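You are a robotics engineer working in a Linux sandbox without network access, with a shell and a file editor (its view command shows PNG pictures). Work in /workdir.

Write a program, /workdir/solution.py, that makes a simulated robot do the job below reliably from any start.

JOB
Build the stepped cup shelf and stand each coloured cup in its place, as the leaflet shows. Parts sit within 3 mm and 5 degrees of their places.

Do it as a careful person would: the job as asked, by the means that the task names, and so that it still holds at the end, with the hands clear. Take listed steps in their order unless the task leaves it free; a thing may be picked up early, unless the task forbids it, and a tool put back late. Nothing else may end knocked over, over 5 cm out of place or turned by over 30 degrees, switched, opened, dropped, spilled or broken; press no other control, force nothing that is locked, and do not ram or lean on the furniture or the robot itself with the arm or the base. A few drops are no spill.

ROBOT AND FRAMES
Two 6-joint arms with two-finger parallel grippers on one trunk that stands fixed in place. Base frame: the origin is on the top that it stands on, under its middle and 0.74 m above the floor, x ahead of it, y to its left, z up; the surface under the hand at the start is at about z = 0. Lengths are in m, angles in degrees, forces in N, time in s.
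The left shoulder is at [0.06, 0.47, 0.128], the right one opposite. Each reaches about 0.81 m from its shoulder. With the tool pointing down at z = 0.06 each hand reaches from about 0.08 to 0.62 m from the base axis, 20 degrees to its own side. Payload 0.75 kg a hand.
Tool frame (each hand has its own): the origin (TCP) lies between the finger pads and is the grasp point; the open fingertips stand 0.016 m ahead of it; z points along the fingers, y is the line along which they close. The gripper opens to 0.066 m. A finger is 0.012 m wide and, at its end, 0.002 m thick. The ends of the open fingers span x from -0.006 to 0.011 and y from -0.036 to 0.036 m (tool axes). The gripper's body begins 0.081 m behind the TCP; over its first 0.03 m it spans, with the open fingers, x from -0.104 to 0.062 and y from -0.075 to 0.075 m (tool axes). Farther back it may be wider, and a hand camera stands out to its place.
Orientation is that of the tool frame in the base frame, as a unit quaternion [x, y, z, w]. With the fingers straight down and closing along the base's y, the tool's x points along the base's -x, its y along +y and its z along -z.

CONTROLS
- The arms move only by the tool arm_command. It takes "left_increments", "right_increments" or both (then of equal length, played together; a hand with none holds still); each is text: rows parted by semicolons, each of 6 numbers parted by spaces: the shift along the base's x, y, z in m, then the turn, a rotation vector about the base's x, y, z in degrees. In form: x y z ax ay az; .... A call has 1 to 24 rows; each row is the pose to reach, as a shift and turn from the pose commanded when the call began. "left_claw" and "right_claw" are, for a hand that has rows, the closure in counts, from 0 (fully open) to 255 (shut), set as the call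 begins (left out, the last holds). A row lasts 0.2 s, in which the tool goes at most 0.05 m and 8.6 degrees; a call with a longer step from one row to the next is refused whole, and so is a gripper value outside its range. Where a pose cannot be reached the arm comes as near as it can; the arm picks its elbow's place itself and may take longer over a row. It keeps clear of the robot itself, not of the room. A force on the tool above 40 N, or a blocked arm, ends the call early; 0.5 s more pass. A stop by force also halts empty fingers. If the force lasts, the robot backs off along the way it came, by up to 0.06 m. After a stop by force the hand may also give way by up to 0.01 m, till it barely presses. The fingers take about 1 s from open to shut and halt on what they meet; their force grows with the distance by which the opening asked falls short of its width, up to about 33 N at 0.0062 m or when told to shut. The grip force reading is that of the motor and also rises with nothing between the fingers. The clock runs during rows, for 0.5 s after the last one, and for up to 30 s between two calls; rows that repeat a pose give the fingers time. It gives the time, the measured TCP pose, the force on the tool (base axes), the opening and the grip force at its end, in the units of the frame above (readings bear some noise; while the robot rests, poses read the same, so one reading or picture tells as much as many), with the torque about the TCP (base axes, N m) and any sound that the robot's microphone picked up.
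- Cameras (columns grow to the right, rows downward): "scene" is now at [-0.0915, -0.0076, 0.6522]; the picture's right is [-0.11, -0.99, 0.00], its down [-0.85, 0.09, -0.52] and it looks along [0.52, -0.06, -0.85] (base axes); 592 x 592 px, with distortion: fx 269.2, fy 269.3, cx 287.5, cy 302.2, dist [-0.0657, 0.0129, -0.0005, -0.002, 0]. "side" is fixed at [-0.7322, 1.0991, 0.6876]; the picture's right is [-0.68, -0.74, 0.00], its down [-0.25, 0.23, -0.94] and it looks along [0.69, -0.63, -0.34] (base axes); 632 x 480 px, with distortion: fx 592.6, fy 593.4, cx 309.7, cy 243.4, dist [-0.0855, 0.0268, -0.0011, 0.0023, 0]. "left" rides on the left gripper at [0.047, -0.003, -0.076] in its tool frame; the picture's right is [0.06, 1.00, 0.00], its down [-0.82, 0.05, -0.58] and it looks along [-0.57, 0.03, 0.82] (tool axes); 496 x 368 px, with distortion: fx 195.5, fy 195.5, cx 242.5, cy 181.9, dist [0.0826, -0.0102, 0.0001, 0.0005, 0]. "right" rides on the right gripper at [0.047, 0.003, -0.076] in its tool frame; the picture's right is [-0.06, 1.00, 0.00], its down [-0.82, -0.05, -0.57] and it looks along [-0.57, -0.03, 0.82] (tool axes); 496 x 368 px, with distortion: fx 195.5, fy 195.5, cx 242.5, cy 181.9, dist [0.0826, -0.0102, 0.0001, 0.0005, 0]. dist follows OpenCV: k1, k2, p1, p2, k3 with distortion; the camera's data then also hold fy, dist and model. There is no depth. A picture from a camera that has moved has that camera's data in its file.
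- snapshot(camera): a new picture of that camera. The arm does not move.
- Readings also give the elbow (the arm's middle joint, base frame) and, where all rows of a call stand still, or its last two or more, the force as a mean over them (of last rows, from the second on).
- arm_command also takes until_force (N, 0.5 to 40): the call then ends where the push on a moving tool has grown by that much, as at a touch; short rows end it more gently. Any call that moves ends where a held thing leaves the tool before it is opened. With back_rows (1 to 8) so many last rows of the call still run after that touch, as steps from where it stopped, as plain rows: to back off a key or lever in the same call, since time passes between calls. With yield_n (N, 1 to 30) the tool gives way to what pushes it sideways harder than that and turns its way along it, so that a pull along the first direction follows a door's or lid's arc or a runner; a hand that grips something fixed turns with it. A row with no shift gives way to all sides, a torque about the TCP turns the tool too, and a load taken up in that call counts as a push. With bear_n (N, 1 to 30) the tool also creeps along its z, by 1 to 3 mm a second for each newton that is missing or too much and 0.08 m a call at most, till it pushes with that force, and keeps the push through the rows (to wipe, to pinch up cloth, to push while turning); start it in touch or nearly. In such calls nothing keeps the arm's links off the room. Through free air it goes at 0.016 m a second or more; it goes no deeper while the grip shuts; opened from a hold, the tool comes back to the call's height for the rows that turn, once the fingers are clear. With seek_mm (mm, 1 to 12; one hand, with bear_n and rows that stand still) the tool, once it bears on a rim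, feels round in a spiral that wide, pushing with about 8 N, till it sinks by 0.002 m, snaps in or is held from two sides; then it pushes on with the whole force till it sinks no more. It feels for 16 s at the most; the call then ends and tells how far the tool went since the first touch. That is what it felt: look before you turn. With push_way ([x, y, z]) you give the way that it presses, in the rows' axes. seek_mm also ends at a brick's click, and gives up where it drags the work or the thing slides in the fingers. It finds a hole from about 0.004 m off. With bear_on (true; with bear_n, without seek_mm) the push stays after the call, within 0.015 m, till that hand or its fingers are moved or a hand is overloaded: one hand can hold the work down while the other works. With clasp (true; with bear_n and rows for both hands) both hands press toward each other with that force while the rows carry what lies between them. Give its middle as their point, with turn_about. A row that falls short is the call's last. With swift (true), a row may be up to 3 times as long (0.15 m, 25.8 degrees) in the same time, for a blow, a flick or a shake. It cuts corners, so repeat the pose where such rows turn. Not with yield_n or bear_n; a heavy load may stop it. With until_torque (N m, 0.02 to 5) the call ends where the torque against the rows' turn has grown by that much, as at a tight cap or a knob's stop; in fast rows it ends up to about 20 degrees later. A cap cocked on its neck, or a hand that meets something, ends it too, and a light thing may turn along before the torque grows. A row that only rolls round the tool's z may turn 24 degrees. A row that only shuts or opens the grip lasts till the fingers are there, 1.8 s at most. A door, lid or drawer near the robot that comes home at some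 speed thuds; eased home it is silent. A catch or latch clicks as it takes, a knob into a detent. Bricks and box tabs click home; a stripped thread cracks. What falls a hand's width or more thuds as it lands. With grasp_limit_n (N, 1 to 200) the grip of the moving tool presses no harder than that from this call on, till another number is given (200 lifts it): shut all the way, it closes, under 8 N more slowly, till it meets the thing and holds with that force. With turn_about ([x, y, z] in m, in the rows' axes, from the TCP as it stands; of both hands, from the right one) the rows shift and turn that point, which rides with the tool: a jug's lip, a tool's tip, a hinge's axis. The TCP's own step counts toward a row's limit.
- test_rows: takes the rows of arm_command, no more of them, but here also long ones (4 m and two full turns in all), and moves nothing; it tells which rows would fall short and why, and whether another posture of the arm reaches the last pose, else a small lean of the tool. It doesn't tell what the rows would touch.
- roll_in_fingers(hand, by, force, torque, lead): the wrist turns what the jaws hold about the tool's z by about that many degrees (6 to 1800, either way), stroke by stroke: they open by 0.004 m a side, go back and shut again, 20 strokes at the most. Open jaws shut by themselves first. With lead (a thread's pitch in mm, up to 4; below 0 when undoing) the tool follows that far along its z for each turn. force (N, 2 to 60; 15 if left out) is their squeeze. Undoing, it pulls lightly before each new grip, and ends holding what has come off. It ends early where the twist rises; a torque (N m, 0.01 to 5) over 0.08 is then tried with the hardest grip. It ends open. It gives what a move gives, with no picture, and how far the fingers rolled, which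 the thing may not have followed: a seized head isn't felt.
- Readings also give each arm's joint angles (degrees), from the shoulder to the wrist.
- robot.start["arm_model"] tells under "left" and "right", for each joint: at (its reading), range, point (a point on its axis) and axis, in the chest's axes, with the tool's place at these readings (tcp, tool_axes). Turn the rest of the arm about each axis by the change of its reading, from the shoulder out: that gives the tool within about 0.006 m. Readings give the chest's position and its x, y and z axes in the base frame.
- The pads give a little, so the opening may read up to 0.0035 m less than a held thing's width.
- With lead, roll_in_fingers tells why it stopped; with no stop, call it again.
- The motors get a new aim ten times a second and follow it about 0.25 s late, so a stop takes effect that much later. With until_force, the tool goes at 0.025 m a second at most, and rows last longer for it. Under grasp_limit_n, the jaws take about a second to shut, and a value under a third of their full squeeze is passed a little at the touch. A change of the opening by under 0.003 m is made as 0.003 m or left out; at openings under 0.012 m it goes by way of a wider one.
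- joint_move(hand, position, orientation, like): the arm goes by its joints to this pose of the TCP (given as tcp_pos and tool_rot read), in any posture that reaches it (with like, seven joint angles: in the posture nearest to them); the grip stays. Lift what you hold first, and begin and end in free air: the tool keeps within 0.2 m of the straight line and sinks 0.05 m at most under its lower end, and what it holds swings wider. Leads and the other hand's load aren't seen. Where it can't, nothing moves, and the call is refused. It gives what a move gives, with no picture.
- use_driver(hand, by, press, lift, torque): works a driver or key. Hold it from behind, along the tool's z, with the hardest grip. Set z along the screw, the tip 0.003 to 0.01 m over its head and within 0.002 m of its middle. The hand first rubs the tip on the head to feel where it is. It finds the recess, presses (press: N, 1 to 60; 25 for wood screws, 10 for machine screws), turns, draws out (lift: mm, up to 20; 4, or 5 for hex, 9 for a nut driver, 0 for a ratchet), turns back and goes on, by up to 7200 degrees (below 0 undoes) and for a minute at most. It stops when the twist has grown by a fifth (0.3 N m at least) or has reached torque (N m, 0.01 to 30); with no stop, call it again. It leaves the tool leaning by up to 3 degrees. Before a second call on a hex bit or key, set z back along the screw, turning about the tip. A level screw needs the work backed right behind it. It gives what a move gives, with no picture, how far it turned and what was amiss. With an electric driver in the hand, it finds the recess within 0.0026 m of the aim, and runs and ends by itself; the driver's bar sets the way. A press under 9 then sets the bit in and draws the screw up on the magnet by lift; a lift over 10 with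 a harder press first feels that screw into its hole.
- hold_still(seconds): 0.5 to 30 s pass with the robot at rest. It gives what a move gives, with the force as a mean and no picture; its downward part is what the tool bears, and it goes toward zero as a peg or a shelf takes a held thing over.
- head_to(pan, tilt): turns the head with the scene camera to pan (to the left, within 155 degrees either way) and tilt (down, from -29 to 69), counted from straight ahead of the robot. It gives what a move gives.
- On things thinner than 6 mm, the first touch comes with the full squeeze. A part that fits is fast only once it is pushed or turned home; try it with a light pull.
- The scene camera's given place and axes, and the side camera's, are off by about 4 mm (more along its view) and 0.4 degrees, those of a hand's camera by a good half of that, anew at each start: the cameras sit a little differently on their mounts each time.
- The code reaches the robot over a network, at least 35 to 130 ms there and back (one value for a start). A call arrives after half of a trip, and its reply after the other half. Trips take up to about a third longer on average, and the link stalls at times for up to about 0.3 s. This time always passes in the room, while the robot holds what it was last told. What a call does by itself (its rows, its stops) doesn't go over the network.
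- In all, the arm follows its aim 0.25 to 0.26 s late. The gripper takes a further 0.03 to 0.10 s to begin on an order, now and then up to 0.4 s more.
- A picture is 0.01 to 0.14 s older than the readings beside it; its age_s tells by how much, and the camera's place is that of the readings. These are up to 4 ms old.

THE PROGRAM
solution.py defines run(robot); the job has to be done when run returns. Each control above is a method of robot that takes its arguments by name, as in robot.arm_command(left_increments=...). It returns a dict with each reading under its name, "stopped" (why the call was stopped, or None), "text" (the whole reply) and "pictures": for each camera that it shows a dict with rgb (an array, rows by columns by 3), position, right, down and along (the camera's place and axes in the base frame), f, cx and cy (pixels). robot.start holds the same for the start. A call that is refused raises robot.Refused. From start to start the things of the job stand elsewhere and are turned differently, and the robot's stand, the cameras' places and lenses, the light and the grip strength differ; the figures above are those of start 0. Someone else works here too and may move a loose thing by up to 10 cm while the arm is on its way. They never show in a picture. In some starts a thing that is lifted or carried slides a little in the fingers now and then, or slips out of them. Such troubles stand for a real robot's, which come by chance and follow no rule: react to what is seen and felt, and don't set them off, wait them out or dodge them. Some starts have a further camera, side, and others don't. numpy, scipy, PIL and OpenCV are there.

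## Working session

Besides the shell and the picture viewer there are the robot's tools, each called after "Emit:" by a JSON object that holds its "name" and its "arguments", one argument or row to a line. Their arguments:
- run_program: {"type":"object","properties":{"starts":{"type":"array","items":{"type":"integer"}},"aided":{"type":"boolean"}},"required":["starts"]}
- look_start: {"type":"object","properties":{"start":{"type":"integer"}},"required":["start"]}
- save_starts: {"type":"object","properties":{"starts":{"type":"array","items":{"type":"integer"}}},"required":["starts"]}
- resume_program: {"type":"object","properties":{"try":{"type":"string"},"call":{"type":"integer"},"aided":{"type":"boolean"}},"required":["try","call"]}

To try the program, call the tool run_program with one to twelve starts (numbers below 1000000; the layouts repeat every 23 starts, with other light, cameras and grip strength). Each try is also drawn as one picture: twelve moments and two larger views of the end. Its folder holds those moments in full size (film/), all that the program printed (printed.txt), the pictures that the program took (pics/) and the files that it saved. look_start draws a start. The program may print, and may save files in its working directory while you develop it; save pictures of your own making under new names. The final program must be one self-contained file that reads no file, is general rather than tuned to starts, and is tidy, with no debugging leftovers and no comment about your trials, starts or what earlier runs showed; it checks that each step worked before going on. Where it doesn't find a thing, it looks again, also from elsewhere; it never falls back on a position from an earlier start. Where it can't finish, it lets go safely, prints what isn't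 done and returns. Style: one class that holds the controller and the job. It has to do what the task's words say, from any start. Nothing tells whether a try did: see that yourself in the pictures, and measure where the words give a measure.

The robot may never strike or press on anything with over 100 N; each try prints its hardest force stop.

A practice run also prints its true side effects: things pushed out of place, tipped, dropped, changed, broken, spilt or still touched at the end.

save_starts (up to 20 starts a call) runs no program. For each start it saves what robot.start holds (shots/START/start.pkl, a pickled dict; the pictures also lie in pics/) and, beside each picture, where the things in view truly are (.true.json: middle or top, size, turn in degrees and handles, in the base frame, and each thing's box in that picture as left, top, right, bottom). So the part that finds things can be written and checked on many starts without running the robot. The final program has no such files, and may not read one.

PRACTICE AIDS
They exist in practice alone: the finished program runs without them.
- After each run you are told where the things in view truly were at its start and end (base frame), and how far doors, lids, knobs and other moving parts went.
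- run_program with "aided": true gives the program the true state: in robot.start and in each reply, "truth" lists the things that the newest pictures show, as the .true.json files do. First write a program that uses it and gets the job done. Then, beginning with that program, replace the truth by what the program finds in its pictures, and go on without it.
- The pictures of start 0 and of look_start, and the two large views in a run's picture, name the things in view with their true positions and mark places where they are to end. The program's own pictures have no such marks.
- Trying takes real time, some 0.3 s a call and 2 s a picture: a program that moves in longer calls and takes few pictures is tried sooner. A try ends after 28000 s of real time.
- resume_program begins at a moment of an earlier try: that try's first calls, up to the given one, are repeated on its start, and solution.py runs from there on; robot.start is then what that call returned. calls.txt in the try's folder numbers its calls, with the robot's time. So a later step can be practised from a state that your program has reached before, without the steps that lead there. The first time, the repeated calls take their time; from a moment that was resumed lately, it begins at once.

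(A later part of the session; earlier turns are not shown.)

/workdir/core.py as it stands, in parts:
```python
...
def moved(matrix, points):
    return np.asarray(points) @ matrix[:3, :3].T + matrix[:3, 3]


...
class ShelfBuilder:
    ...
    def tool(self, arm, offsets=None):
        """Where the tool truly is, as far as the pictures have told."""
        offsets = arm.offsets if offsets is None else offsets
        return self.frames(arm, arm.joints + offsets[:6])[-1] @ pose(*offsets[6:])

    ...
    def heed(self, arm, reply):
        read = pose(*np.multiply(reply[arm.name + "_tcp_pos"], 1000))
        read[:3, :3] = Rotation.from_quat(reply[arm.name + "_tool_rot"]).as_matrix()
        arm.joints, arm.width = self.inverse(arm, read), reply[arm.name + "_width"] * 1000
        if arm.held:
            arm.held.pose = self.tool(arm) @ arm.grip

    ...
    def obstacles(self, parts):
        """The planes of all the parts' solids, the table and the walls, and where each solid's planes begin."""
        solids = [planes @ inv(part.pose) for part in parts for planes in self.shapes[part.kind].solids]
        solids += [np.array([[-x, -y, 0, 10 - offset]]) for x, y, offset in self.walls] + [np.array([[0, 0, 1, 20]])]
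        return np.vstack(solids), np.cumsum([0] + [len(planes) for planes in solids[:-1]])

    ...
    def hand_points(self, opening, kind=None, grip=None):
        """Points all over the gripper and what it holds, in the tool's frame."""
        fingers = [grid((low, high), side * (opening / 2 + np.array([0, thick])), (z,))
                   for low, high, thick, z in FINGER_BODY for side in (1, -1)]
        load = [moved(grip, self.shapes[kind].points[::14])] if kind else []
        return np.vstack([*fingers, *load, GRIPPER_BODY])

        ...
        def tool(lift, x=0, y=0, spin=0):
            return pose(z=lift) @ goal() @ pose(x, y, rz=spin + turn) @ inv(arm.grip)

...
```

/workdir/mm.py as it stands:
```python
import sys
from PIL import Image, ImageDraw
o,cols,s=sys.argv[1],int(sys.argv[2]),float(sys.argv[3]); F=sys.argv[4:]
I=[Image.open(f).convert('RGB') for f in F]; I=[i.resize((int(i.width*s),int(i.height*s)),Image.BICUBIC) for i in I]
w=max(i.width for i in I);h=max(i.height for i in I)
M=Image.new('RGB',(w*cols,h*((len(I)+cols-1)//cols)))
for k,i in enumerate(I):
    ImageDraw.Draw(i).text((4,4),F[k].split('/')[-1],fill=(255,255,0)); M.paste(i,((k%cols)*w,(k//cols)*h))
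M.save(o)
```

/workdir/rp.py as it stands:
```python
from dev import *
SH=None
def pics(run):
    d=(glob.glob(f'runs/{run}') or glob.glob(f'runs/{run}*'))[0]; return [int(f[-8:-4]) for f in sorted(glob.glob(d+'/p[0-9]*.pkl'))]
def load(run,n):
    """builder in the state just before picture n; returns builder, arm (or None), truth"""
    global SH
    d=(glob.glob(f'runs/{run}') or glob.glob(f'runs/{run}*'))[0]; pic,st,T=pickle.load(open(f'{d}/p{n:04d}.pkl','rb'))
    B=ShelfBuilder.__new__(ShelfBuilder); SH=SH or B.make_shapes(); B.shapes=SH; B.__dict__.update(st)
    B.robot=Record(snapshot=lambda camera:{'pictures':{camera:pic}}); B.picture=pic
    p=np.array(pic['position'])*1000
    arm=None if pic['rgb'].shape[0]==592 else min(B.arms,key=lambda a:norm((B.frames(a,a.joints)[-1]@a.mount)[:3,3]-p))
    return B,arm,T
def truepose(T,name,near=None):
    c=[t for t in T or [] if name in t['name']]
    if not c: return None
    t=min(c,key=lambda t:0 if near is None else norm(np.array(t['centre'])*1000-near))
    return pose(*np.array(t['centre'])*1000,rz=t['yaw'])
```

```bash
cd /workdir && cat lg.sh; bash lg.sh 029_start107 270 312 'fit |true-est' | cut -c1-170; echo ----; bash lg.sh 029_start113 420 445 'true-est' | cut -c1-170
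```

```text
#!/bin/bash
# lg.sh run from to [pattern to drop]
d=runs/$1; [ -d $d ] || d=$(ls -d runs/$1* | head -1)
awk -v a=$2 -v b=$3 '{n=substr($1,2)+0; if(n>=a&&n<=b)print}' $d/log.txt | grep -v " n0 $" | grep -Ev "${4:-zzzz}" | sed -E 's/^\[([0-9]+) [0-9]+\]/\1/; s/ +/ /g; s/\[ /[/g; s/ \]/]/g; s/-0\.( |\])/0\1/g; s/\.( |\])/\1/g' | cut -c1-150
273 TEXT test_rows left hand would fall short: row 24 (row 24: the arm would meet the robot's body; short by 0.027 m and 1.0 degrees; no clear posture
274 TEXT test_rows left hand would fall short: row 24 (row 24: the arm would meet the robot's body; short by 0.017 m and 1.0 degrees; no clear posture
275 TEXT test_rows left hand would fall short: row 23, 24 (row 23: the arm would meet the robot's body; short by 0.009 m and 0.0 degrees; no clear pos
276 TEXT test_rows left hand would fall short: row 23, 24 (row 23: the arm would meet the robot's body; short by 0.003 m and 0.0 degrees; no clear pos
276 PICK white left lean 10 cost 0.30 [104.5 310.6 15.2]
278 travel left [105.1 311.6 75.5]
279 look left shelf False off [1.5 0.2 -0.2 -1.6 1.6 -1.5 0.9 0.4 0.6 -0.1 -0.1 0] w65.9
279 inspect white [10.9 0.1]
282 look left shelf False off [1.5 0.2 -0.2 -1.6 1.6 -1.5 0.9 0.4 0.6 -0.1 -0.1 0] w65.9
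282 inspect white [0.3 0]
285 settle 2 [1 0.9]
286 look left shelf False off [1.5 0.2 -0.2 -1.6 1.6 -1.5 0.9 0.4 0.6 -0.1 -0.1 0] w65.9
286 inspect white [0.3 0.1]
287 follow 1 miss [0.7 -0.6] F [1.2 -0.3 3.5]
288 claw (0, 14) w38.2 f 13.3
289 follow 1 miss [0.9 1.1] F [-1.2 -0.1 -3.7]
289 PUT white 
291 travel left [206.8 102.5 93.5]
293 look left shelf False off [1.5 0.2 -0.2 -1.6 1.6 -1.5 0.9 0.4 0.6 -0.1 -0.1 0] w38.2
293 TROUBLE the shelf is not where it was
293 RECOVER
294 follow 1 miss [0.6 1.9] F [-0.3 0.4 -3.9]
296 travel left [280 480 300]
298 travel right [176.5 -65.2 253.4]
299 PUT white 
301 travel right [280 -480 300]
303 travel left [206.9 99 93.9]
305 look left shelf True off [1.5 0.2 -0.2 -1.5 1.6 -1.5 1 0.3 0.1 -0.1 -0.1 0] w38.2
307 look left shelf True off [1.5 0.2 -0.2 -1.5 1.7 -1.6 0.9 0.2 -0.4 -0.1 0 0] w38.2
----
422 settle 4 [0.5 1.9]
423 follow 1 miss [0.8 0] F [0.2 -2.3 2.1]
424 follow 1 miss [1.9 2.6] F [1.6 -5 7.2]
425 claw (66,) w65.9 f 0.0
426 follow 1 miss [0.2 -0.9] F [1.5 -2.3 -2.4]
427 fit long 9 m0.18 n62 [-0.7 -0.1 -0.7 -0.2 0.1 -0.1]
427 look left shelf False off [-1 -0.2 0.2 2.5 -2.4 1.1 0 0.1 -0.8 0.3 -0.2 0] w65.9
427 fit upright 1 m0.47 n138 [-0.6 -0.2 -0.7 0 1.2 0.1]
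427 SITS upright True [0.7 -0.7 -0.6 -0.2 -0.4]
427 ===== build_in 9 cpu 88
427 PICK green right lean 10 cost 0.30 [464.8 -51.5 15.4]
429 travel left [280 480 300]
431 travel right [465.6 -50.7 75.7]
432 look right shelf False off [-1.2 -0.2 -0.2 3 -0.7 1.2 0.7 0.2 0.6 -0.1 -0.2 0] w65.9
432 fit green 1 m0.59 n83 [-5.1 -3.6 -0.2 0 0.2 0]
432 inspect green [6.2 0.2]
433 settle 1 [0.9 1.1]
434 look right shelf False off [-1.2 -0.2 -0.2 3 -0.7 1.2 0.7 0.2 0.6 -0.1 -0.2 0] w65.9
434 fit green 1 m0.65 n85 [-0.3 0.4 0.5 -0.1 0.1 0]
434 inspect green [0.7 0.2]
435 follow 1 miss [1.8 4.7] F [0.3 1.2 3]
435 TROUBLE a finger came down on something beside the green part
435 RECOVER
436 claw (66,) w65.9 f 0.0
437 follow 1 miss [0.7 1.3] F [0.3 0.8 -2.9]
438 claw (66,) w65.9 f 0.0
438 ===== build_in 9 cpu 89
438 PICK green right lean 10 cost 0.42 [463.3 -57.6 15.8]
439 travel right [464.2 -56.4 76.1]
440 look right shelf False off [-1.2 -0.2 -0.2 3 -0.7 1.2 0.7 0.2 0.6 -0.1 -0.2 0] w65.9
440 fit green 1 m0.61 n79 [0.1 -0.4 -0.3 -0.1 0.2 0]
440 inspect green [0.5 0.2]
443 settle 3 [0.8 -0.4]
444 look right shelf False off [-1.2 -0.2 -0.2 3 -0.7 1.2 0.7 0.2 0.6 -0.1 -0.2 0] w65.9
444 fit green 1 m0.65 n85 [-0.3 0.1 0.5 -0.1 0.2 0]
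444 inspect green [0.6 0.2]
445 follow 1 miss [2.2 1.6] F [3 1.1 2.2]
```

Emit:
{"name": "run_program", "arguments": {
  "starts": [123,124,125,126,127,128,129,130,131,132,133,134],
  "aided": true
}}

```text
start 123: the program ran to its end; ended at 1361 s after 786 calls; force stops 0; side effects: none; picture: runs/030_start123/film.png
truly, at the start (base frame, m): shelf plinth middle [0.278, -0.006, 0.012], turned -178.0 degrees; shelf upright middle [0.37, 0.345, 0.044], turned -106.0 degrees; shelf upright middle [0.356, 0.296, 0.044], turned -106.0 degrees; shelf upright middle [0.343, 0.248, 0.044], turned -106.0 degrees; glazed cup middle [0.624, 0.261, 0.015], turned -62.0 degrees; glazed cup middle [0.047, 0.313, 0.015], turned -27.0 degrees; long shelf board middle [0.297, -0.13, 0.006], turned 0.0 degrees; shelf upright middle [0.329, 0.2, 0.044], turned -106.0 degrees; shelf upright middle [0.455, 0.32, 0.044], turned -106.0 degrees; shelf upright middle [0.441, 0.272, 0.044], turned -106.0 degrees; glazed cup middle [0.179, 0.109, 0.015], turned 3.0 degrees; glazed cup middle [0.374, 0.421, 0.015], turned -14.0 degrees; medium shelf board middle [0.325, -0.52, 0.013], turned -50.0 degrees; shelf upright middle [0.427, 0.224, 0.044], turned -106.0 degrees; shelf upright middle [0.413, 0.176, 0.044], turned -106.0 degrees; glazed cup middle [0.29, 0.1, 0.015], turned 85.0 degrees
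truly, at the end (base frame, m): shelf plinth middle [0.202, 0.05, 0.012], turned 89.0 degrees; shelf upright middle [0.2, -0.038, 0.188], turned 89.0 degrees; shelf upright middle [0.203, 0.07, 0.12], turned 89.0 degrees; shelf upright middle [0.201, 0.02, 0.052], turned 89.0 degrees; glazed cup middle [0.201, -0.03, 0.039], turned -137.0 degrees; glazed cup middle [0.201, 0.002, 0.243], turned 64.0 degrees; long shelf board middle [0.202, 0.05, 0.086], turned 89.0 degrees; shelf upright middle [0.199, -0.082, 0.052], turned 89.0 degrees; shelf upright middle [0.202, 0.042, 0.188], turned 89.0 degrees; shelf upright middle [0.205, 0.16, 0.12], turned -91.0 degrees; glazed cup middle [0.201, 0.005, 0.107], turned 44.0 degrees; glazed cup middle [0.204, 0.116, 0.107], turned -44.0 degrees; medium shelf board middle [0.202, 0.05, 0.154], turned 89.0 degrees; shelf upright middle [0.2, -0.06, 0.12], turned -91.0 degrees; shelf upright middle [0.205, 0.182, 0.052], turned -91.0 degrees; glazed cup middle [0.203, 0.115, 0.175], turned 45.0 degrees
[118] make_ medium part lies otherwise than planned
[123] make_ medium part lies otherwise than planned
[152] make_ red part has moved
The shelf is built, with the cups in their places.
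worst cup 1.3 wood 0.5 tilt 0 built 17
calls 786 t 1360.9

start 124: the program ran to its end; ended at 1221 s after 620 calls; force stops 0; side effects: none; picture: runs/030_start124/film.png
truly, at the start (base frame, m): shelf plinth middle [0.297, -0.039, 0.012], turned -107.0 degrees; shelf upright middle [0.347, 0.315, 0.044], turned -90.0 degrees; shelf upright middle [0.347, 0.265, 0.044], turned -90.0 degrees; shelf upright middle [0.346, 0.215, 0.044], turned -90.0 degrees; glazed cup middle [0.569, 0.311, 0.015], turned -163.0 degrees; glazed cup middle [0.442, 0.085, 0.015], turned -147.0 degrees; long shelf board middle [0.364, -0.39, 0.018], turned -1.0 degrees; shelf upright middle [0.346, 0.165, 0.044], turned -90.0 degrees; shelf upright middle [0.435, 0.314, 0.044], turned -90.0 degrees; shelf upright middle [0.435, 0.264, 0.044], turned -90.0 degrees; glazed cup middle [0.06, 0.274, 0.015], turned 152.0 degrees; glazed cup middle [0.177, 0.29, 0.015], turned 64.0 degrees; medium shelf board middle [0.42, -0.533, 0.016], turned -29.0 degrees; shelf upright middle [0.434, 0.214, 0.044], turned -90.0 degrees; shelf upright middle [0.434, 0.164, 0.044], turned -90.0 degrees; glazed cup middle [0.252, 0.232, 0.015], turned -172.0 degrees
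truly, at the end (base frame, m): shelf plinth middle [0.191, 0.03, 0.012], turned -88.0 degrees; shelf upright middle [0.194, -0.08, 0.12], turned 92.0 degrees; shelf upright middle [0.186, 0.139, 0.12], turned 92.0 degrees; shelf upright middle [0.189, 0.059, 0.052], turned 92.0 degrees; glazed cup middle [0.188, 0.111, 0.039], turned 108.0 degrees; glazed cup middle [0.193, -0.022, 0.039], turned -177.0 degrees; long shelf board middle [0.19, 0.029, 0.086], turned -88.0 degrees; shelf upright middle [0.185, 0.161, 0.052], turned 92.0 degrees; shelf upright middle [0.19, 0.037, 0.188], turned 92.0 degrees; shelf upright middle [0.187, 0.117, 0.188], turned 92.0 degrees; glazed cup middle [0.189, 0.075, 0.107], turned 164.0 degrees; glazed cup middle [0.193, -0.035, 0.107], turned 51.0 degrees; medium shelf board middle [0.19, 0.03, 0.154], turned -88.0 degrees; shelf upright middle [0.191, 0.01, 0.12], turned -88.0 degrees; shelf upright middle [0.195, -0.102, 0.052], turned -88.0 degrees; glazed cup middle [0.192, -0.035, 0.175], turned 148.0 degrees
[442] build 11 right arm has stopped short: stopped in row 6 (right hand): held thing
The shelf is built, with the cups in their places.
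worst cup 1.5 wood 1.4 tilt 0 built 17
calls 620 t 1221.1

start 125: the program ran to its end; ended at 1254 s after 592 calls; force stops 0; side effects: none; picture: runs/030_start125/film.png
truly, at the start (base frame, m): shelf plinth middle [0.348, -0.148, 0.012], turned -88.0 degrees; shelf upright middle [0.337, 0.287, 0.044], turned -91.0 degrees; shelf upright middle [0.337, 0.237, 0.044], turned -91.0 degrees; shelf upright middle [0.336, 0.187, 0.044], turned -91.0 degrees; glazed cup middle [0.579, 0.299, 0.015], turned -179.0 degrees; glazed cup middle [0.189, 0.089, 0.015], turned 101.0 degrees; long shelf board middle [0.355, -0.475, 0.018], turned 0.0 degrees; shelf upright middle [0.336, 0.137, 0.044], turned -91.0 degrees; shelf upright middle [0.425, 0.286, 0.044], turned -91.0 degrees; shelf upright middle [0.425, 0.236, 0.044], turned -91.0 degrees; glazed cup middle [0.145, -0.157, 0.015], turned -55.0 degrees; glazed cup middle [0.23, -0.134, 0.015], turned -120.0 degrees; medium shelf board middle [0.263, -0.65, 0.006], turned 125.0 degrees; shelf upright middle [0.424, 0.186, 0.044], turned -91.0 degrees; shelf upright middle [0.424, 0.136, 0.044], turned -91.0 degrees; glazed cup middle [0.461, -0.072, 0.015], turned 23.0 degrees
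truly, at the end (base frame, m): shelf plinth middle [0.205, 0.028, 0.012], turned -89.0 degrees; shelf upright middle [0.206, -0.083, 0.12], turned 91.0 degrees; shelf upright middle [0.204, 0.137, 0.12], turned 91.0 degrees; shelf upright middle [0.204, 0.058, 0.052], turned 91.0 degrees; glazed cup middle [0.203, 0.11, 0.039], turned 120.0 degrees; glazed cup middle [0.205, -0.022, 0.039], turned 15.0 degrees; long shelf board middle [0.205, 0.028, 0.086], turned -89.0 degrees; shelf upright middle [0.203, 0.16, 0.052], turned 91.0 degrees; shelf upright middle [0.205, 0.036, 0.188], turned 90.0 degrees; shelf upright middle [0.204, 0.116, 0.188], turned 91.0 degrees; glazed cup middle [0.204, 0.072, 0.107], turned 20.0 degrees; glazed cup middle [0.205, -0.037, 0.107], turned 135.0 degrees; medium shelf board middle [0.205, 0.027, 0.154], turned -89.0 degrees; shelf upright middle [0.205, 0.007, 0.12], turned -89.0 degrees; shelf upright middle [0.206, -0.104, 0.052], turned -89.0 degrees; glazed cup middle [0.206, -0.037, 0.175], turned 54.0 degrees
[505] build 14 a finger came down on something beside red part
The shelf is built, with the cups in their places.
worst cup 1.6 wood 1.0 tilt 0 built 17
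calls 592 t 1253.5

start 126: the program ran to its end; ended at 1129 s after 526 calls; force stops 0; side effects: none; picture: runs/030_start126/film.png
truly, at the start (base frame, m): shelf plinth middle [0.169, -0.058, 0.012], turned 92.0 degrees; shelf upright middle [0.326, 0.28, 0.044], turned -94.0 degrees; shelf upright middle [0.323, 0.231, 0.044], turned -94.0 degrees; shelf upright middle [0.319, 0.181, 0.044], turned -94.0 degrees; glazed cup middle [0.39, 0.452, 0.015], turned -125.0 degrees; glazed cup middle [0.036, 0.087, 0.015], turned 152.0 degrees; long shelf board middle [0.378, -0.38, 0.018], turned 4.0 degrees; shelf upright middle [0.315, 0.131, 0.044], turned -94.0 degrees; shelf upright middle [0.414, 0.274, 0.044], turned -94.0 degrees; shelf upright middle [0.41, 0.224, 0.044], turned -94.0 degrees; glazed cup middle [0.194, 0.232, 0.015], turned 79.0 degrees; glazed cup middle [0.226, 0.151, 0.015], turned -93.0 degrees; medium shelf board middle [0.414, -0.197, 0.014], turned 77.0 degrees; shelf upright middle [0.407, 0.174, 0.044], turned -94.0 degrees; shelf upright middle [0.403, 0.124, 0.044], turned -94.0 degrees; glazed cup middle [0.292, 0.387, 0.015], turned 174.0 degrees
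truly, at the end (base frame, m): shelf plinth middle [0.174, 0.052, 0.012], turned 90.0 degrees; shelf upright middle [0.174, 0.161, 0.12], turned 90.0 degrees; shelf upright middle [0.175, 0.183, 0.052], turned 90.0 degrees; shelf upright middle [0.174, 0.021, 0.052], turned 90.0 degrees; glazed cup middle [0.174, -0.029, 0.039], turned 160.0 degrees; glazed cup middle [0.174, 0.003, 0.243], turned 152.0 degrees; long shelf board middle [0.174, 0.051, 0.086], turned 90.0 degrees; shelf upright middle [0.174, -0.081, 0.052], turned 90.0 degrees; shelf upright middle [0.175, 0.043, 0.188], turned 90.0 degrees; shelf upright middle [0.175, -0.037, 0.188], turned -90.0 degrees; glazed cup middle [0.174, 0.006, 0.107], turned 108.0 degrees; glazed cup middle [0.174, 0.117, 0.107], turned -34.0 degrees; medium shelf board middle [0.175, 0.051, 0.154], turned 90.0 degrees; shelf upright middle [0.174, 0.071, 0.12], turned -90.0 degrees; shelf upright middle [0.174, -0.059, 0.12], turned -90.0 degrees; glazed cup middle [0.175, 0.116, 0.175], turned 128.0 degrees
The shelf is built, with the cups in their places.
worst cup 1.4 wood 1.4 tilt 0 built 17
calls 526 t 1128.5

start 127: the program ran to its end; ended at 1061 s after 568 calls; force stops 0; side effects: none; picture: runs/030_start127/film.png
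truly, at the start (base frame, m): shelf plinth middle [0.187, -0.196, 0.012], turned 87.0 degrees; shelf upright middle [0.432, 0.226, 0.044], turned -88.0 degrees; shelf upright middle [0.434, 0.176, 0.044], turned -88.0 degrees; shelf upright middle [0.436, 0.126, 0.044], turned -88.0 degrees; glazed cup middle [0.382, -0.184, 0.015], turned 115.0 degrees; glazed cup middle [0.311, 0.348, 0.015], turned -97.0 degrees; long shelf board middle [0.335, -0.431, 0.018], turned -3.0 degrees; shelf upright middle [0.438, 0.076, 0.044], turned -88.0 degrees; shelf upright middle [0.52, 0.229, 0.044], turned -88.0 degrees; shelf upright middle [0.522, 0.179, 0.044], turned -88.0 degrees; glazed cup middle [0.159, 0.151, 0.015], turned -4.0 degrees; glazed cup middle [0.344, 0.002, 0.015], turned 158.0 degrees; medium shelf board middle [0.217, -0.615, 0.006], turned -4.0 degrees; shelf upright middle [0.524, 0.129, 0.044], turned -88.0 degrees; shelf upright middle [0.525, 0.079, 0.044], turned -88.0 degrees; glazed cup middle [0.264, 0.194, 0.015], turned 21.0 degrees
truly, at the end (base frame, m): shelf plinth middle [0.157, 0.049, 0.012], turned 90.0 degrees; shelf upright middle [0.157, -0.062, 0.12], turned 90.0 degrees; shelf upright middle [0.158, 0.18, 0.052], turned 90.0 degrees; shelf upright middle [0.157, 0.018, 0.052], turned 90.0 degrees; glazed cup middle [0.156, -0.032, 0.039], turned 129.0 degrees; glazed cup middle [0.157, 0.0, 0.243], turned -67.0 degrees; long shelf board middle [0.157, 0.048, 0.086], turned 90.0 degrees; shelf upright middle [0.156, -0.084, 0.052], turned -90.0 degrees; shelf upright middle [0.157, 0.04, 0.188], turned -90.0 degrees; shelf upright middle [0.157, 0.158, 0.12], turned -90.0 degrees; glazed cup middle [0.157, 0.003, 0.107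], turned 55.0 degrees; glazed cup middle [0.157, 0.113, 0.107], turned -112.0 degrees; medium shelf board middle [0.157, 0.048, 0.154], turned 90.0 degrees; shelf upright middle [0.157, 0.068, 0.12], turned -90.0 degrees; shelf upright middle [0.157, -0.04, 0.188], turned -90.0 degrees; glazed cup middle [0.157, 0.113, 0.175], turned 3.0 degrees
The shelf is built, with the cups in their places.
worst cup 1.1 wood 1.1 tilt 0 built 17
calls 568 t 1061.2

start 128: the program ran to its end; ended at 1222 s after 603 calls; force stops 0; side effects: none; picture: runs/030_start128/film.png
truly, at the start (base frame, m): shelf plinth middle [0.236, -0.097, 0.012], turned -2.0 degrees; shelf upright middle [0.336, 0.411, 0.044], turned -111.0 degrees; shelf upright middle [0.318, 0.364, 0.044], turned -111.0 degrees; shelf upright middle [0.3, 0.317, 0.044], turned -111.0 degrees; glazed cup middle [0.512, 0.298, 0.015], turned -130.0 degrees; glazed cup middle [0.038, 0.086, 0.015], turned 178.0 degrees; long shelf board middle [0.338, -0.31, 0.018], turned 1.0 degrees; shelf upright middle [0.282, 0.271, 0.044], turned -111.0 degrees; shelf upright middle [0.418, 0.379, 0.044], turned -111.0 degrees; shelf upright middle [0.4, 0.332, 0.044], turned -111.0 degrees; glazed cup middle [0.301, 0.141, 0.015], turned 8.0 degrees; glazed cup middle [0.193, 0.039, 0.015], turned 174.0 degrees; medium shelf board middle [0.452, -0.488, 0.006], turned -102.0 degrees; shelf upright middle [0.382, 0.286, 0.044], turned -111.0 degrees; shelf upright middle [0.364, 0.239, 0.044], turned -111.0 degrees; glazed cup middle [0.043, 0.252, 0.015], turned 179.0 degrees
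truly, at the end (base frame, m): shelf plinth middle [0.17, 0.024, 0.012], turned -79.0 degrees; shelf upright middle [0.152, 0.11, 0.188], turned -79.0 degrees; shelf upright middle [0.174, 0.004, 0.12], turned -79.0 degrees; shelf upright middle [0.196, -0.105, 0.052], turned -78.0 degrees; glazed cup middle [0.153, 0.104, 0.039], turned -162.0 degrees; glazed cup middle [0.179, -0.026, 0.039], turned -174.0 degrees; long shelf board middle [0.17, 0.024, 0.086], turned -78.0 degrees; shelf upright middle [0.144, 0.153, 0.052], turned -78.0 degrees; shelf upright middle [0.168, 0.031, 0.188], turned -79.0 degrees; shelf upright middle [0.192, -0.084, 0.12], turned 102.0 degrees; glazed cup middle [0.161, 0.068, 0.107], turned -11.0 degrees; glazed cup middle [0.183, -0.039, 0.107], turned -164.0 degrees; medium shelf board middle [0.17, 0.023, 0.154], turned -79.0 degrees; shelf upright middle [0.148, 0.131, 0.12], turned 101.0 degrees; shelf upright middle [0.164, 0.053, 0.052], turned 102.0 degrees; glazed cup middle [0.182, -0.04, 0.175], turned 114.0 degrees
[28] slide green part has moved
The shelf is built, with the cups in their places.
worst cup 1.2 wood 1.0 tilt 0 built 17
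calls 603 t 1221.7

start 129: the program ran to its end; ended at 1139 s after 577 calls; force stops 0; side effects: none; picture: runs/030_start129/film.png
truly, at the start (base frame, m): shelf plinth middle [0.344, 0.023, 0.012], turned -91.0 degrees; shelf upright middle [0.36, 0.374, 0.044], turned -90.0 degrees; shelf upright middle [0.36, 0.324, 0.044], turned -90.0 degrees; shelf upright middle [0.36, 0.274, 0.044], turned -90.0 degrees; glazed cup middle [0.094, 0.293, 0.015], turned -80.0 degrees; glazed cup middle [0.256, 0.221, 0.015], turned -6.0 degrees; long shelf board middle [0.306, -0.223, 0.018], turned -11.0 degrees; shelf upright middle [0.36, 0.224, 0.044], turned -90.0 degrees; shelf upright middle [0.448, 0.373, 0.044], turned -90.0 degrees; shelf upright middle [0.448, 0.323, 0.044], turned -90.0 degrees; glazed cup middle [0.242, 0.464, 0.015], turned 1.0 degrees; glazed cup middle [0.455, 0.074, 0.015], turned -15.0 degrees; medium shelf board middle [0.381, -0.482, 0.006], turned -83.0 degrees; shelf upright middle [0.448, 0.273, 0.044], turned -90.0 degrees; shelf upright middle [0.448, 0.223, 0.044], turned -90.0 degrees; glazed cup middle [0.073, 0.207, 0.015], turned 99.0 degrees
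truly, at the end (base frame, m): shelf plinth middle [0.207, 0.032, 0.012], turned -88.0 degrees; shelf upright middle [0.211, -0.079, 0.12], turned 92.0 degrees; shelf upright middle [0.204, 0.142, 0.12], turned 92.0 degrees; shelf upright middle [0.206, 0.062, 0.052], turned 92.0 degrees; glazed cup middle [0.204, 0.113, 0.039], turned -63.0 degrees; glazed cup middle [0.209, -0.018, 0.039], turned -22.0 degrees; long shelf board middle [0.207, 0.032, 0.086], turned -88.0 degrees; shelf upright middle [0.203, 0.164, 0.052], turned 92.0 degrees; shelf upright middle [0.208, 0.039, 0.188], turned 92.0 degrees; shelf upright middle [0.205, 0.119, 0.188], turned 92.0 degrees; glazed cup middle [0.205, 0.076, 0.107], turned -71.0 degrees; glazed cup middle [0.209, -0.033, 0.107], turned -42.0 degrees; medium shelf board middle [0.208, 0.031, 0.154], turned -88.0 degrees; shelf upright middle [0.208, 0.012, 0.12], turned -88.0 degrees; shelf upright middle [0.211, -0.1, 0.052], turned -88.0 degrees; glazed cup middle [0.21, -0.034, 0.175], turned 27.0 degrees
The shelf is built, with the cups in their places.
worst cup 1.5 wood 1.6 tilt 0 built 17
calls 577 t 1139.1

start 130: the program ran to its end; ended at 1285 s after 631 calls; force stops 1, the hardest at 47 N; side effects: none; picture: runs/030_start130/film.png
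truly, at the start (base frame, m): shelf plinth middle [0.302, 0.041, 0.012], turned 94.0 degrees; shelf upright middle [0.363, 0.438, 0.044], turned -82.0 degrees; shelf upright middle [0.37, 0.389, 0.044], turned -82.0 degrees; shelf upright middle [0.377, 0.339, 0.044], turned -82.0 degrees; glazed cup middle [0.187, 0.292, 0.015], turned -126.0 degrees; glazed cup middle [0.102, 0.303, 0.015], turned 111.0 degrees; long shelf board middle [0.447, -0.272, 0.015], turned -178.0 degrees; shelf upright middle [0.384, 0.29, 0.044], turned -82.0 degrees; shelf upright middle [0.45, 0.45, 0.044], turned -82.0 degrees; shelf upright middle [0.457, 0.401, 0.044], turned -82.0 degrees; glazed cup middle [0.186, -0.041, 0.015], turned -11.0 degrees; glazed cup middle [0.162, 0.031, 0.015], turned -17.0 degrees; medium shelf board middle [0.349, -0.349, 0.018], turned -3.0 degrees; shelf upright middle [0.464, 0.351, 0.044], turned -82.0 degrees; shelf upright middle [0.471, 0.302, 0.044], turned -82.0 degrees; glazed cup middle [0.118, 0.123, 0.015], turned 69.0 degrees
truly, at the end (base frame, m): shelf plinth middle [0.211, 0.051, 0.012], turned 89.0 degrees; shelf upright middle [0.213, 0.161, 0.12], turned -91.0 degrees; shelf upright middle [0.21, -0.059, 0.12], turned 89.0 degrees; shelf upright middle [0.211, 0.021, 0.052], turned 89.0 degrees; glazed cup middle [0.21, -0.029, 0.039], turned -141.0 degrees; glazed cup middle [0.211, 0.101, 0.039], turned 126.0 degrees; long shelf board middle [0.211, 0.051, 0.086], turned 89.0 degrees; shelf upright middle [0.209, -0.081, 0.052], turned 89.0 degrees; shelf upright middle [0.212, 0.042, 0.188], turned 89.0 degrees; shelf upright middle [0.211, -0.038, 0.188], turned 89.0 degrees; glazed cup middle [0.21, 0.005, 0.107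], turned -13.0 degrees; glazed cup middle [0.212, 0.115, 0.107], turned 75.0 degrees; medium shelf board middle [0.211, 0.05, 0.154], turned 89.0 degrees; shelf upright middle [0.212, 0.071, 0.12], turned 89.0 degrees; shelf upright middle [0.213, 0.183, 0.052], turned -91.0 degrees; glazed cup middle [0.212, 0.116, 0.175], turned 67.0 degrees
[43] slide left arm has stopped short: stopped in row 1 (left hand): force on too
The shelf is built, with the cups in their places.
worst cup 1.2 wood 1.5 tilt 0 built 17
calls 631 t 1285.1

start 131: the program ran to its end; ended at 1154 s after 633 calls; force stops 0; side effects: none; picture: runs/030_start131/film.png
truly, at the start (base frame, m): shelf plinth middle [0.22, 0.026, 0.012], turned 103.0 degrees; shelf upright middle [0.419, 0.355, 0.044], turned -84.0 degrees; shelf upright middle [0.425, 0.306, 0.044], turned -84.0 degrees; shelf upright middle [0.43, 0.256, 0.044], turned -84.0 degrees; glazed cup middle [0.45, -0.026, 0.015], turned 44.0 degrees; glazed cup middle [0.305, 0.273, 0.015], turned 155.0 degrees; long shelf board middle [0.257, -0.309, 0.018], turned -5.0 degrees; shelf upright middle [0.436, 0.206, 0.044], turned -84.0 degrees; shelf upright middle [0.507, 0.365, 0.044], turned -84.0 degrees; shelf upright middle [0.512, 0.316, 0.044], turned -84.0 degrees; glazed cup middle [0.204, 0.388, 0.015], turned -66.0 degrees; glazed cup middle [0.35, 0.101, 0.015], turned -13.0 degrees; medium shelf board middle [0.395, -0.544, 0.006], turned 155.0 degrees; shelf upright middle [0.518, 0.266, 0.044], turned -84.0 degrees; shelf upright middle [0.523, 0.216, 0.044], turned -84.0 degrees; glazed cup middle [0.199, 0.271, 0.015], turned -80.0 degrees
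truly, at the end (base frame, m): shelf plinth middle [0.2, 0.045, 0.012], turned 90.0 degrees; shelf upright middle [0.199, 0.065, 0.12], turned -90.0 degrees; shelf upright middle [0.2, 0.177, 0.052], turned -90.0 degrees; shelf upright middle [0.2, 0.015, 0.052], turned -90.0 degrees; glazed cup middle [0.2, -0.036, 0.039], turned 75.0 degrees; glazed cup middle [0.201, 0.097, 0.039], turned 109.0 degrees; long shelf board middle [0.2, 0.045, 0.086], turned 90.0 degrees; shelf upright middle [0.2, -0.087, 0.052], turned -90.0 degrees; shelf upright middle [0.199, 0.037, 0.188], turned -90.0 degrees; shelf upright middle [0.199, -0.043, 0.188], turned -90.0 degrees; glazed cup middle [0.201, -0.001, 0.107], turned -125.0 degrees; glazed cup middle [0.2, 0.109, 0.107], turned -75.0 degrees; medium shelf board middle [0.2, 0.044, 0.154], turned 90.0 degrees; shelf upright middle [0.2, 0.155, 0.12], turned -90.0 degrees; shelf upright middle [0.199, -0.065, 0.12], turned -90.0 degrees; glazed cup middle [0.199, 0.11, 0.175], turned -95.0 degrees
The shelf is built, with the cups in their places.
worst cup 1.6 wood 1.1 tilt 0 built 17
calls 633 t 1154.3

start 132: the program ran to its end; ended at 1210 s after 638 calls; force stops 0; side effects: none; picture: runs/030_start132/film.png
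truly, at the start (base frame, m): shelf plinth middle [0.292, 0.042, 0.012], turned -86.0 degrees; shelf upright middle [0.411, 0.436, 0.044], turned -94.0 degrees; shelf upright middle [0.408, 0.386, 0.044], turned -94.0 degrees; shelf upright middle [0.405, 0.336, 0.044], turned -94.0 degrees; glazed cup middle [0.158, 0.131, 0.015], turned -165.0 degrees; glazed cup middle [0.371, 0.529, 0.015], turned -140.0 degrees; long shelf board middle [0.366, -0.266, 0.018], turned 12.0 degrees; shelf upright middle [0.401, 0.286, 0.044], turned -94.0 degrees; shelf upright middle [0.499, 0.431, 0.044], turned -94.0 degrees; shelf upright middle [0.496, 0.381, 0.044], turned -94.0 degrees; glazed cup middle [0.197, 0.359, 0.015], turned -169.0 degrees; glazed cup middle [0.304, 0.334, 0.015], turned 31.0 degrees; medium shelf board middle [0.349, -0.412, 0.016], turned -139.0 degrees; shelf upright middle [0.492, 0.331, 0.044], turned -94.0 degrees; shelf upright middle [0.489, 0.281, 0.044], turned -94.0 degrees; glazed cup middle [0.222, 0.283, 0.015], turned 31.0 degrees
truly, at the end (base frame, m): shelf plinth middle [0.203, 0.027, 0.012], turned -90.0 degrees; shelf upright middle [0.202, 0.116, 0.188], turned -89.0 degrees; shelf upright middle [0.202, 0.137, 0.12], turned -90.0 degrees; shelf upright middle [0.202, 0.057, 0.052], turned -90.0 degrees; glazed cup middle [0.202, 0.108, 0.039], turned -166.0 degrees; glazed cup middle [0.204, 0.076, 0.243], turned 145.0 degrees; long shelf board middle [0.203, 0.027, 0.086], turned -89.0 degrees; shelf upright middle [0.202, 0.159, 0.052], turned -89.0 degrees; shelf upright middle [0.203, 0.036, 0.188], turned -89.0 degrees; shelf upright middle [0.204, -0.083, 0.12], turned -89.0 degrees; glazed cup middle [0.203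, 0.072, 0.107], turned 164.0 degrees; glazed cup middle [0.203, -0.038, 0.107], turned -27.0 degrees; medium shelf board middle [0.203, 0.027, 0.154], turned -89.0 degrees; shelf upright middle [0.203, 0.007, 0.12], turned -90.0 degrees; shelf upright middle [0.204, -0.105, 0.052], turned -89.0 degrees; glazed cup middle [0.204, -0.037, 0.175], turned -86.0 degrees
The shelf is built, with the cups in their places.
worst cup 1.8 wood 1.0 tilt 0 built 17
calls 638 t 1210.2

start 133: the program ran to its end; ended at 1028 s after 496 calls; force stops 0; side effects: none; picture: runs/030_start133/film.png
truly, at the start (base frame, m): shelf plinth middle [0.245, -0.153, 0.012], turned 3.0 degrees; shelf upright middle [0.401, 0.324, 0.044], turned -89.0 degrees; shelf upright middle [0.402, 0.274, 0.044], turned -89.0 degrees; shelf upright middle [0.403, 0.224, 0.044], turned -89.0 degrees; glazed cup middle [0.27, 0.442, 0.015], turned 124.0 degrees; glazed cup middle [0.188, 0.09, 0.015], turned 133.0 degrees; long shelf board middle [0.365, -0.408, 0.018], turned 2.0 degrees; shelf upright middle [0.404, 0.174, 0.044], turned -89.0 degrees; shelf upright middle [0.489, 0.326, 0.044], turned -89.0 degrees; shelf upright middle [0.49, 0.276, 0.044], turned -89.0 degrees; glazed cup middle [0.281, 0.069, 0.015], turned -30.0 degrees; glazed cup middle [0.345, -0.036, 0.015], turned -116.0 degrees; medium shelf board middle [0.314, -0.518, 0.017], turned -6.0 degrees; shelf upright middle [0.491, 0.226, 0.044], turned -89.0 degrees; shelf upright middle [0.491, 0.176, 0.044], turned -89.0 degrees; glazed cup middle [0.446, 0.448, 0.015], turned -45.0 degrees
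truly, at the end (base frame, m): shelf plinth middle [0.161, 0.026, 0.012], turned -81.0 degrees; shelf upright middle [0.165, 0.006, 0.12], turned 99.0 degrees; shelf upright middle [0.183, -0.104, 0.052], turned -81.0 degrees; shelf upright middle [0.157, 0.056, 0.052], turned -80.0 degrees; glazed cup middle [0.148, 0.106, 0.039], turned 60.0 degrees; glazed cup middle [0.17, -0.024, 0.039], turned 99.0 degrees; long shelf board middle [0.162, 0.026, 0.086], turned -81.0 degrees; shelf upright middle [0.14, 0.156, 0.052], turned -81.0 degrees; shelf upright middle [0.161, 0.034, 0.188], turned -81.0 degrees; shelf upright middle [0.148, 0.113, 0.188], turned -81.0 degrees; glazed cup middle [0.155, 0.07, 0.107], turned -95.0 degrees; glazed cup middle [0.172, -0.038, 0.107], turned -136.0 degrees; medium shelf board middle [0.162, 0.026, 0.154], turned -81.0 degrees; shelf upright middle [0.18, -0.083, 0.12], turned -81.0 degrees; shelf upright middle [0.144, 0.135, 0.12], turned -81.0 degrees; glazed cup middle [0.173, -0.037, 0.175], turned -36.0 degrees
The shelf is built, with the cups in their places.
worst cup 1.9 wood 1.3 tilt 0 built 17
calls 496 t 1027.6

start 134: the program ran to its end; ended at 1200 s after 786 calls; force stops 0; side effects: none; picture: runs/030_start134/film.png
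truly, at the start (base frame, m): shelf plinth middle [0.33, -0.02, 0.012], turned 180.0 degrees; shelf upright middle [0.366, 0.435, 0.044], turned -91.0 degrees; shelf upright middle [0.365, 0.385, 0.044], turned -91.0 degrees; shelf upright middle [0.364, 0.335, 0.044], turned -91.0 degrees; glazed cup middle [0.624, 0.343, 0.015], turned -134.0 degrees; glazed cup middle [0.329, 0.544, 0.015], turned 66.0 degrees; long shelf board middle [0.251, -0.25, 0.018], turned 5.0 degrees; shelf upright middle [0.363, 0.285, 0.044], turned -91.0 degrees; shelf upright middle [0.454, 0.433, 0.044], turned -91.0 degrees; shelf upright middle [0.453, 0.383, 0.044], turned -91.0 degrees; glazed cup middle [0.421, 0.106, 0.015], turned 48.0 degrees; glazed cup middle [0.253, 0.093, 0.015], turned -39.0 degrees; medium shelf board middle [0.51, -0.409, 0.006], turned 180.0 degrees; shelf upright middle [0.452, 0.333, 0.044], turned -91.0 degrees; shelf upright middle [0.451, 0.283, 0.044], turned -91.0 degrees; glazed cup middle [0.216, 0.353, 0.015], turned 180.0 degrees
truly, at the end (base frame, m): shelf plinth middle [0.204, 0.053, 0.012], turned 90.0 degrees; shelf upright middle [0.205, -0.035, 0.188], turned 90.0 degrees; shelf upright middle [0.205, -0.057, 0.12], turned 90.0 degrees; shelf upright middle [0.205, 0.023, 0.052], turned 90.0 degrees; glazed cup middle [0.205, -0.028, 0.039], turned 169.0 degrees; glazed cup middle [0.206, 0.005, 0.243], turned 18.0 degrees; long shelf board middle [0.205, 0.053, 0.086], turned 90.0 degrees; shelf upright middle [0.204, -0.079, 0.052], turned 90.0 degrees; shelf upright middle [0.205, 0.044, 0.188], turned 90.0 degrees; shelf upright middle [0.205, 0.162, 0.12], turned 90.0 degrees; glazed cup middle [0.205, 0.007, 0.107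], turned 19.0 degrees; glazed cup middle [0.205, 0.118, 0.107], turned -100.0 degrees; medium shelf board middle [0.205, 0.052, 0.154], turned 90.0 degrees; shelf upright middle [0.205, 0.073, 0.12], turned 90.0 degrees; shelf upright middle [0.205, 0.185, 0.052], turned 90.0 degrees; glazed cup middle [0.205, 0.118, 0.175], turned 144.0 degrees
The shelf is built, with the cups in their places.
worst cup 2.0 wood 1.4 tilt 0 built 17
calls 786 t 1199.7
```

```bash
cd /workdir && bash lg.sh 030_start130 27 60 'zzz' | cut -c1-190; python3 - <<'EOF'
import pickle
c=pickle.load(open('/workdir/runs/030_start130/calls.pkl','rb'))
for n,name,k,r in c:
    if 40<=n<=46: print(n,name,{a:(b[-120:] if isinstance(b,str) else b) for a,b in k.items()},{a:r[a] for a in ('t','left_tcp_pos','left_contact_force','left_width','stopped') if a in r})
EOF
```

```text
27 fit plinth 1 m0.44 n242 [-2.1 0.5 -1.2 0.4 0.4 0.1]
27 fit red 1 m0.76 n45 [4.4 4.2 0.5 0.1 0 0]
27 fit yellow 1 m0.37 n11 [-1.8 0.3 -0.1 0 0 0]
27 look left shelf True off [1.2 0.3 -0.2 -1.5 1.7 -2 0.5 0 -0.3 -0.1 0.2 0] w66.0
27 plinth true-est [-1.5 -0.8 0 -1]
27 fit green 1 m0.49 n72 [4.6 3.8 -0.2 -0.1 0 0]
27 inspect green [6 0.1]
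28 settle 1 [0.3 -1.3]
29 fit plinth 1 m0.43 n245 [-0.6 0 -0.1 0.3 0.1 0.2]
29 fit red 1 m0.71 n29 [-0.3 -0.1 0.2 0 0 0]
29 look left shelf True off [1.2 0.3 -0.2 -1.5 1.7 -2.1 0.6 0 -0.3 -0.1 0.1 0] w66.0
29 plinth true-est [-1.5 -0.8 0 -1.1]
29 fit green 1 m0.66 n81 [-0.1 0 0.4 -0.1 -0.1 0]
29 inspect green [0.4 0.1]
30 follow 1 miss [0.7 -1.3] F [-0.2 -0.5 2.5]
31 claw (0, 14) w36.7 f 12.3
32 follow 1 miss [1.1 -1.4] F [-0.1 0.2 -4.3]
32 PUT green [20 120 15.1]
34 travel left [20.4 119.9 67.4]
36 fit green 1 m0.40 n102 [-1.1 -0.2 4.5 -1 -1.4 0]
36 fit green 1 m0.49 n102 [-0.3 -0.7 4 -2.7 -2.5 0]
36 fit plinth 1 m0.60 n93 [-0.6 -0.7 0.9 -0.2 -0.2 -0.1]
36 fit red 1 m0.47 n10 [1.1 -0.3 0.1 0 0 0]
36 look left shelf True off [1.2 0.2 0 -1.6 1.6 -2 0.5 -0.1 0.1 -0.2 0.2 0] w35.7
36 plinth true-est [-1.4 -0.8 0 -1]
36 held true-est [3.1 -2.5 -2] yaw -15/-14.9 tilt 4/3.5
42 settle 6 [0.5 1.6]
43 STOP arm_command stopped in row 1 (left hand): the force on the tool passed its limit at 47 N (the readings are from after the stop); the commanded
43 TROUBLE the left arm has stopped short: stopped in row 1 (left hand): the force on the tool passed its limit at 47 N (the readings are from after t
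43 RECOVER
44 claw (66,) w65.6 f 0.0
45 follow 1 miss [0.3 -3] F [-0.1 1.3 -3.8]
46 claw (66,) w66.0 f 0.1
46 ===== slide_plinth cpu 18
46 PICK red left lean 10 cost 0.10 [115.1 121.3 16.2]
49 travel left [280 480 300]
52 travel left [114 121.5 76.5]
53 fit green 1 m0.58 n19 [0.4 1.5 -0.2 0 0 0]
53 look left shelf False off [1.2 0.2 0 -1.6 1.6 -2 0.5 -0.1 0.1 -0.2 0.2 0] w66.0
53 plinth true-est [-1.4 -0.8 0 -1]
53 fit red 1 m0.71 n76 [0 0.4 -0.3 0.2 0 0]
53 inspect red [0.5 0.2]
55 settle 2 [1 -0.8]
56 fit green 1 m0.55 n20 [1.2 1.9 -0.3 0 0 0]
56 look left shelf False off [1.2 0.2 0 -1.6 1.6 -2 0.5 -0.1 0.1 -0.2 0.2 0] w66.0
56 plinth true-est [-1.4 -0.8 0 -1]
56 fit red 1 m0.71 n80 [-0.3 -0.3 -0.2 0.2 0 0]
56 inspect red [0.5 0.2]
57 follow 1 miss [0.9 -1] F [-0.3 -1.3 2.3]
58 claw (0, 14) w38.8 f 12.3
59 follow 1 miss [1.9 -0.4] F [0.6 0.9 -3.2]
59 PUT red [80 180 15.1]
60 travel left [78.8 180 69.6]
40 arm_command {'left_increments': '3 -0.00244 0.09518; 0.00041 0.00012 -0.00059 0.00503 -0.00244 0.09518; 0.00041 0.00012 -0.00059 0.00503 -0.00244 0.09518'} {'t': 114.8, 'left_tcp_pos': [0.0161, 0.1145, 0.0222], 'left_contact_force': [-1.4, 3.5, 16.1], 'left_width': 0.0357, 'stopped': None}
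41 arm_command {'left_increments': ' 0.17887 0.19401; -0.00061 -0.00325 0.00150 -0.45698 0.17887 0.19401; -0.00061 -0.00325 0.00150 -0.45698 0.17887 0.19401'} {'t': 116.1, 'left_tcp_pos': [0.0161, 0.1144, 0.0223], 'left_contact_force': [0.4, 10.3, 16.1], 'left_width': 0.0357, 'stopped': None}
42 arm_command {'left_increments': '0.14673 -0.32045; 0.00072 0.00299 -0.00145 0.29119 -0.14673 -0.32045; 0.00072 0.00299 -0.00145 0.29119 -0.14673 -0.32045'} {'t': 117.4, 'left_tcp_pos': [0.016, 0.1144, 0.0222], 'left_contact_force': [-0.7, 3.9, 15.2], 'left_width': 0.0357, 'stopped': None}
43 arm_command {'left_increments': '0.00000 0.00000 0.00000 0.00000 0.00000 0.00000', 'grasp_limit_n': 200, 'left_claw': 0} {'t': 118.4, 'left_tcp_pos': [0.0196, 0.1249, 0.024], 'left_contact_force': [-0.1, 0.0, -0.1], 'left_width': 0.0581, 'stopped': 'stopped in row 1 (left hand): the force on the tool passed its limit at 47 N (the readings are from after the stop); the commanded pose is now the measured one'}
44 arm_command {'left_increments': '0.00000 0.00000 0.00000 -0.00000 0.00000 0.00000', 'grasp_limit_n': 200, 'left_claw': 0} {'t': 119.4, 'left_tcp_pos': [0.0196, 0.1252, 0.0241], 'left_contact_force': [1.1, 2.5, 1.0], 'left_width': 0.0656, 'stopped': None}
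45 arm_command {'left_increments': ' 0.04972 0.26002; -0.00007 -0.00235 0.04397 -0.90078 0.04972 0.26002; -0.00007 -0.00235 0.04397 -0.90078 0.04972 0.26002'} {'t': 121.7, 'left_tcp_pos': [0.0202, 0.1251, 0.0612], 'left_contact_force': [-0.1, 1.3, -3.8], 'left_width': 0.066, 'stopped': None}
46 arm_command {'left_increments': '0.00000 0.00000 0.00000 0.00000 0.00000 0.00000', 'grasp_limit_n': 200, 'left_claw': 0} {'t': 122.5, 'left_tcp_pos': [0.0202, 0.1249, 0.0614], 'left_contact_force': [-0.4, 0.1, -3.9], 'left_width': 0.066, 'stopped': None}
```

```bash
cd /workdir && cat > t60.py <<'EOF'
from rp import *
c={n:(name,k,r) for n,name,k,r in pickle.load(open('runs/030_start130/calls.pkl','rb'))}
B,arm,T=load('030_start130',36)
post=[p for p in B.parts if p.kind=='post']
for n in (34,35,37,38,39,42,43,44,45):
    r=c[n][2]; arm.held=None; B.heed(arm,r); t=B.tool(arm)
    pts=moved(t,B.hand_points(66)); pl,st=B.obstacles(post); g=np.maximum.reduceat(pl[:,:3]@pts.T+pl[:,3:],st)[:2].min(0)
    print(n,t[:3,3],'y',t[:3,1],'z',t[:3,2],'gap %.1f'%g.min(),pts[g.argmin()],B.hand_points(66)[g.argmin()],r['left_contact_force'],r['left_wrist_torque'],r['left_width'])
EOF
python3 t60.py; ls runs/030_start130/film; python3 mm.py v/m.png 2 1 runs/030_start130/o0036.jpg runs/030_start130/o0053.jpg
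```

```text
34 [ 18.66 120.76  64.95] y [0.27 0.96 0.01] z [ 0.16 -0.04 -0.99] gap 16.6 [  7.09  45.77 131.97] [-20. -75. -65.] [-0.4, -0.6, 2.0] [0.09, 0.03, -0.02] 0.0357
35 [ 21.48 119.89  61.53] y [0.26 0.97 0.  ] z [ 0.16 -0.04 -0.99] gap 16.8 [ 10.85  45.1  128.92] [-20. -75. -65.] [0.1, -2.0, 2.5] [0.08, -0.02, -0.04] 0.0357
37 [ 20.59 120.31  20.53] y [0.26 0.96 0.05] z [ 0.13  0.01 -0.99] gap 9.8 [11.76 41.83 83.89] [-20. -75. -65.] [-0.3, 3.1, 10.7] [-0.16, 0.12, 0.02] 0.0357
38 [ 20.53 120.23  20.72] y [0.26 0.96 0.05] z [ 0.14  0.01 -0.99] gap 9.5 [10.97 41.7  83.91] [-20. -75. -65.] [2.0, 9.2, 12.9] [-0.17, 0.19, -0.13] 0.0357
39 [ 20.43 120.23  20.63] y [0.26 0.96 0.05] z [ 0.14  0.01 -0.99] gap 9.5 [11.05 41.69 83.82] [-20. -75. -65.] [-0.7, 4.6, 15.5] [0.05, 0.12, -0.15] 0.0357
42 [ 20.32 120.22  20.64] y [0.26 0.97 0.05] z [ 0.14  0.02 -0.99] gap 9.4 [11.38 41.53 83.7 ] [-20. -75. -65.] [-0.7, 3.9, 15.2] [0.03, 0.16, -0.11] 0.0357
43 [ 23.58 130.8   22.66] y [0.25 0.96 0.08] z [ 0.15  0.05 -0.99] gap 18.4 [ 6.62 50.86 98.26] [-14.43 -75.   -81.  ] [-0.1, 0.0, -0.1] [0.03, -0.01, 0.01] 0.0581
44 [ 23.56 131.1   22.77] y [0.25 0.96 0.09] z [ 0.15  0.05 -0.99] gap 18.6 [ 6.59 51.01 98.21] [-14.43 -75.   -81.  ] [1.1, 2.5, 1.0] [-0.08, 0.05, -0.02] 0.0656
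45 [ 23.64 130.91  59.87] y [0.25 0.97 0.09] z [ 0.15  0.05 -0.99] gap 21.3 [ -7.55  54.5  133.19] [  0.86 -75.   -81.  ] [-0.1, 1.3, -3.8] [-0.11, -0.01, 0.06] 0.066
00_0s.png
01_46s.png
02_95s.png
03_153s.png
04_227s.png
05_317s.png
06_446s.png
07_615s.png
08_849s.png
09_995s.png
10_1166s.png
11_1285s.png
```

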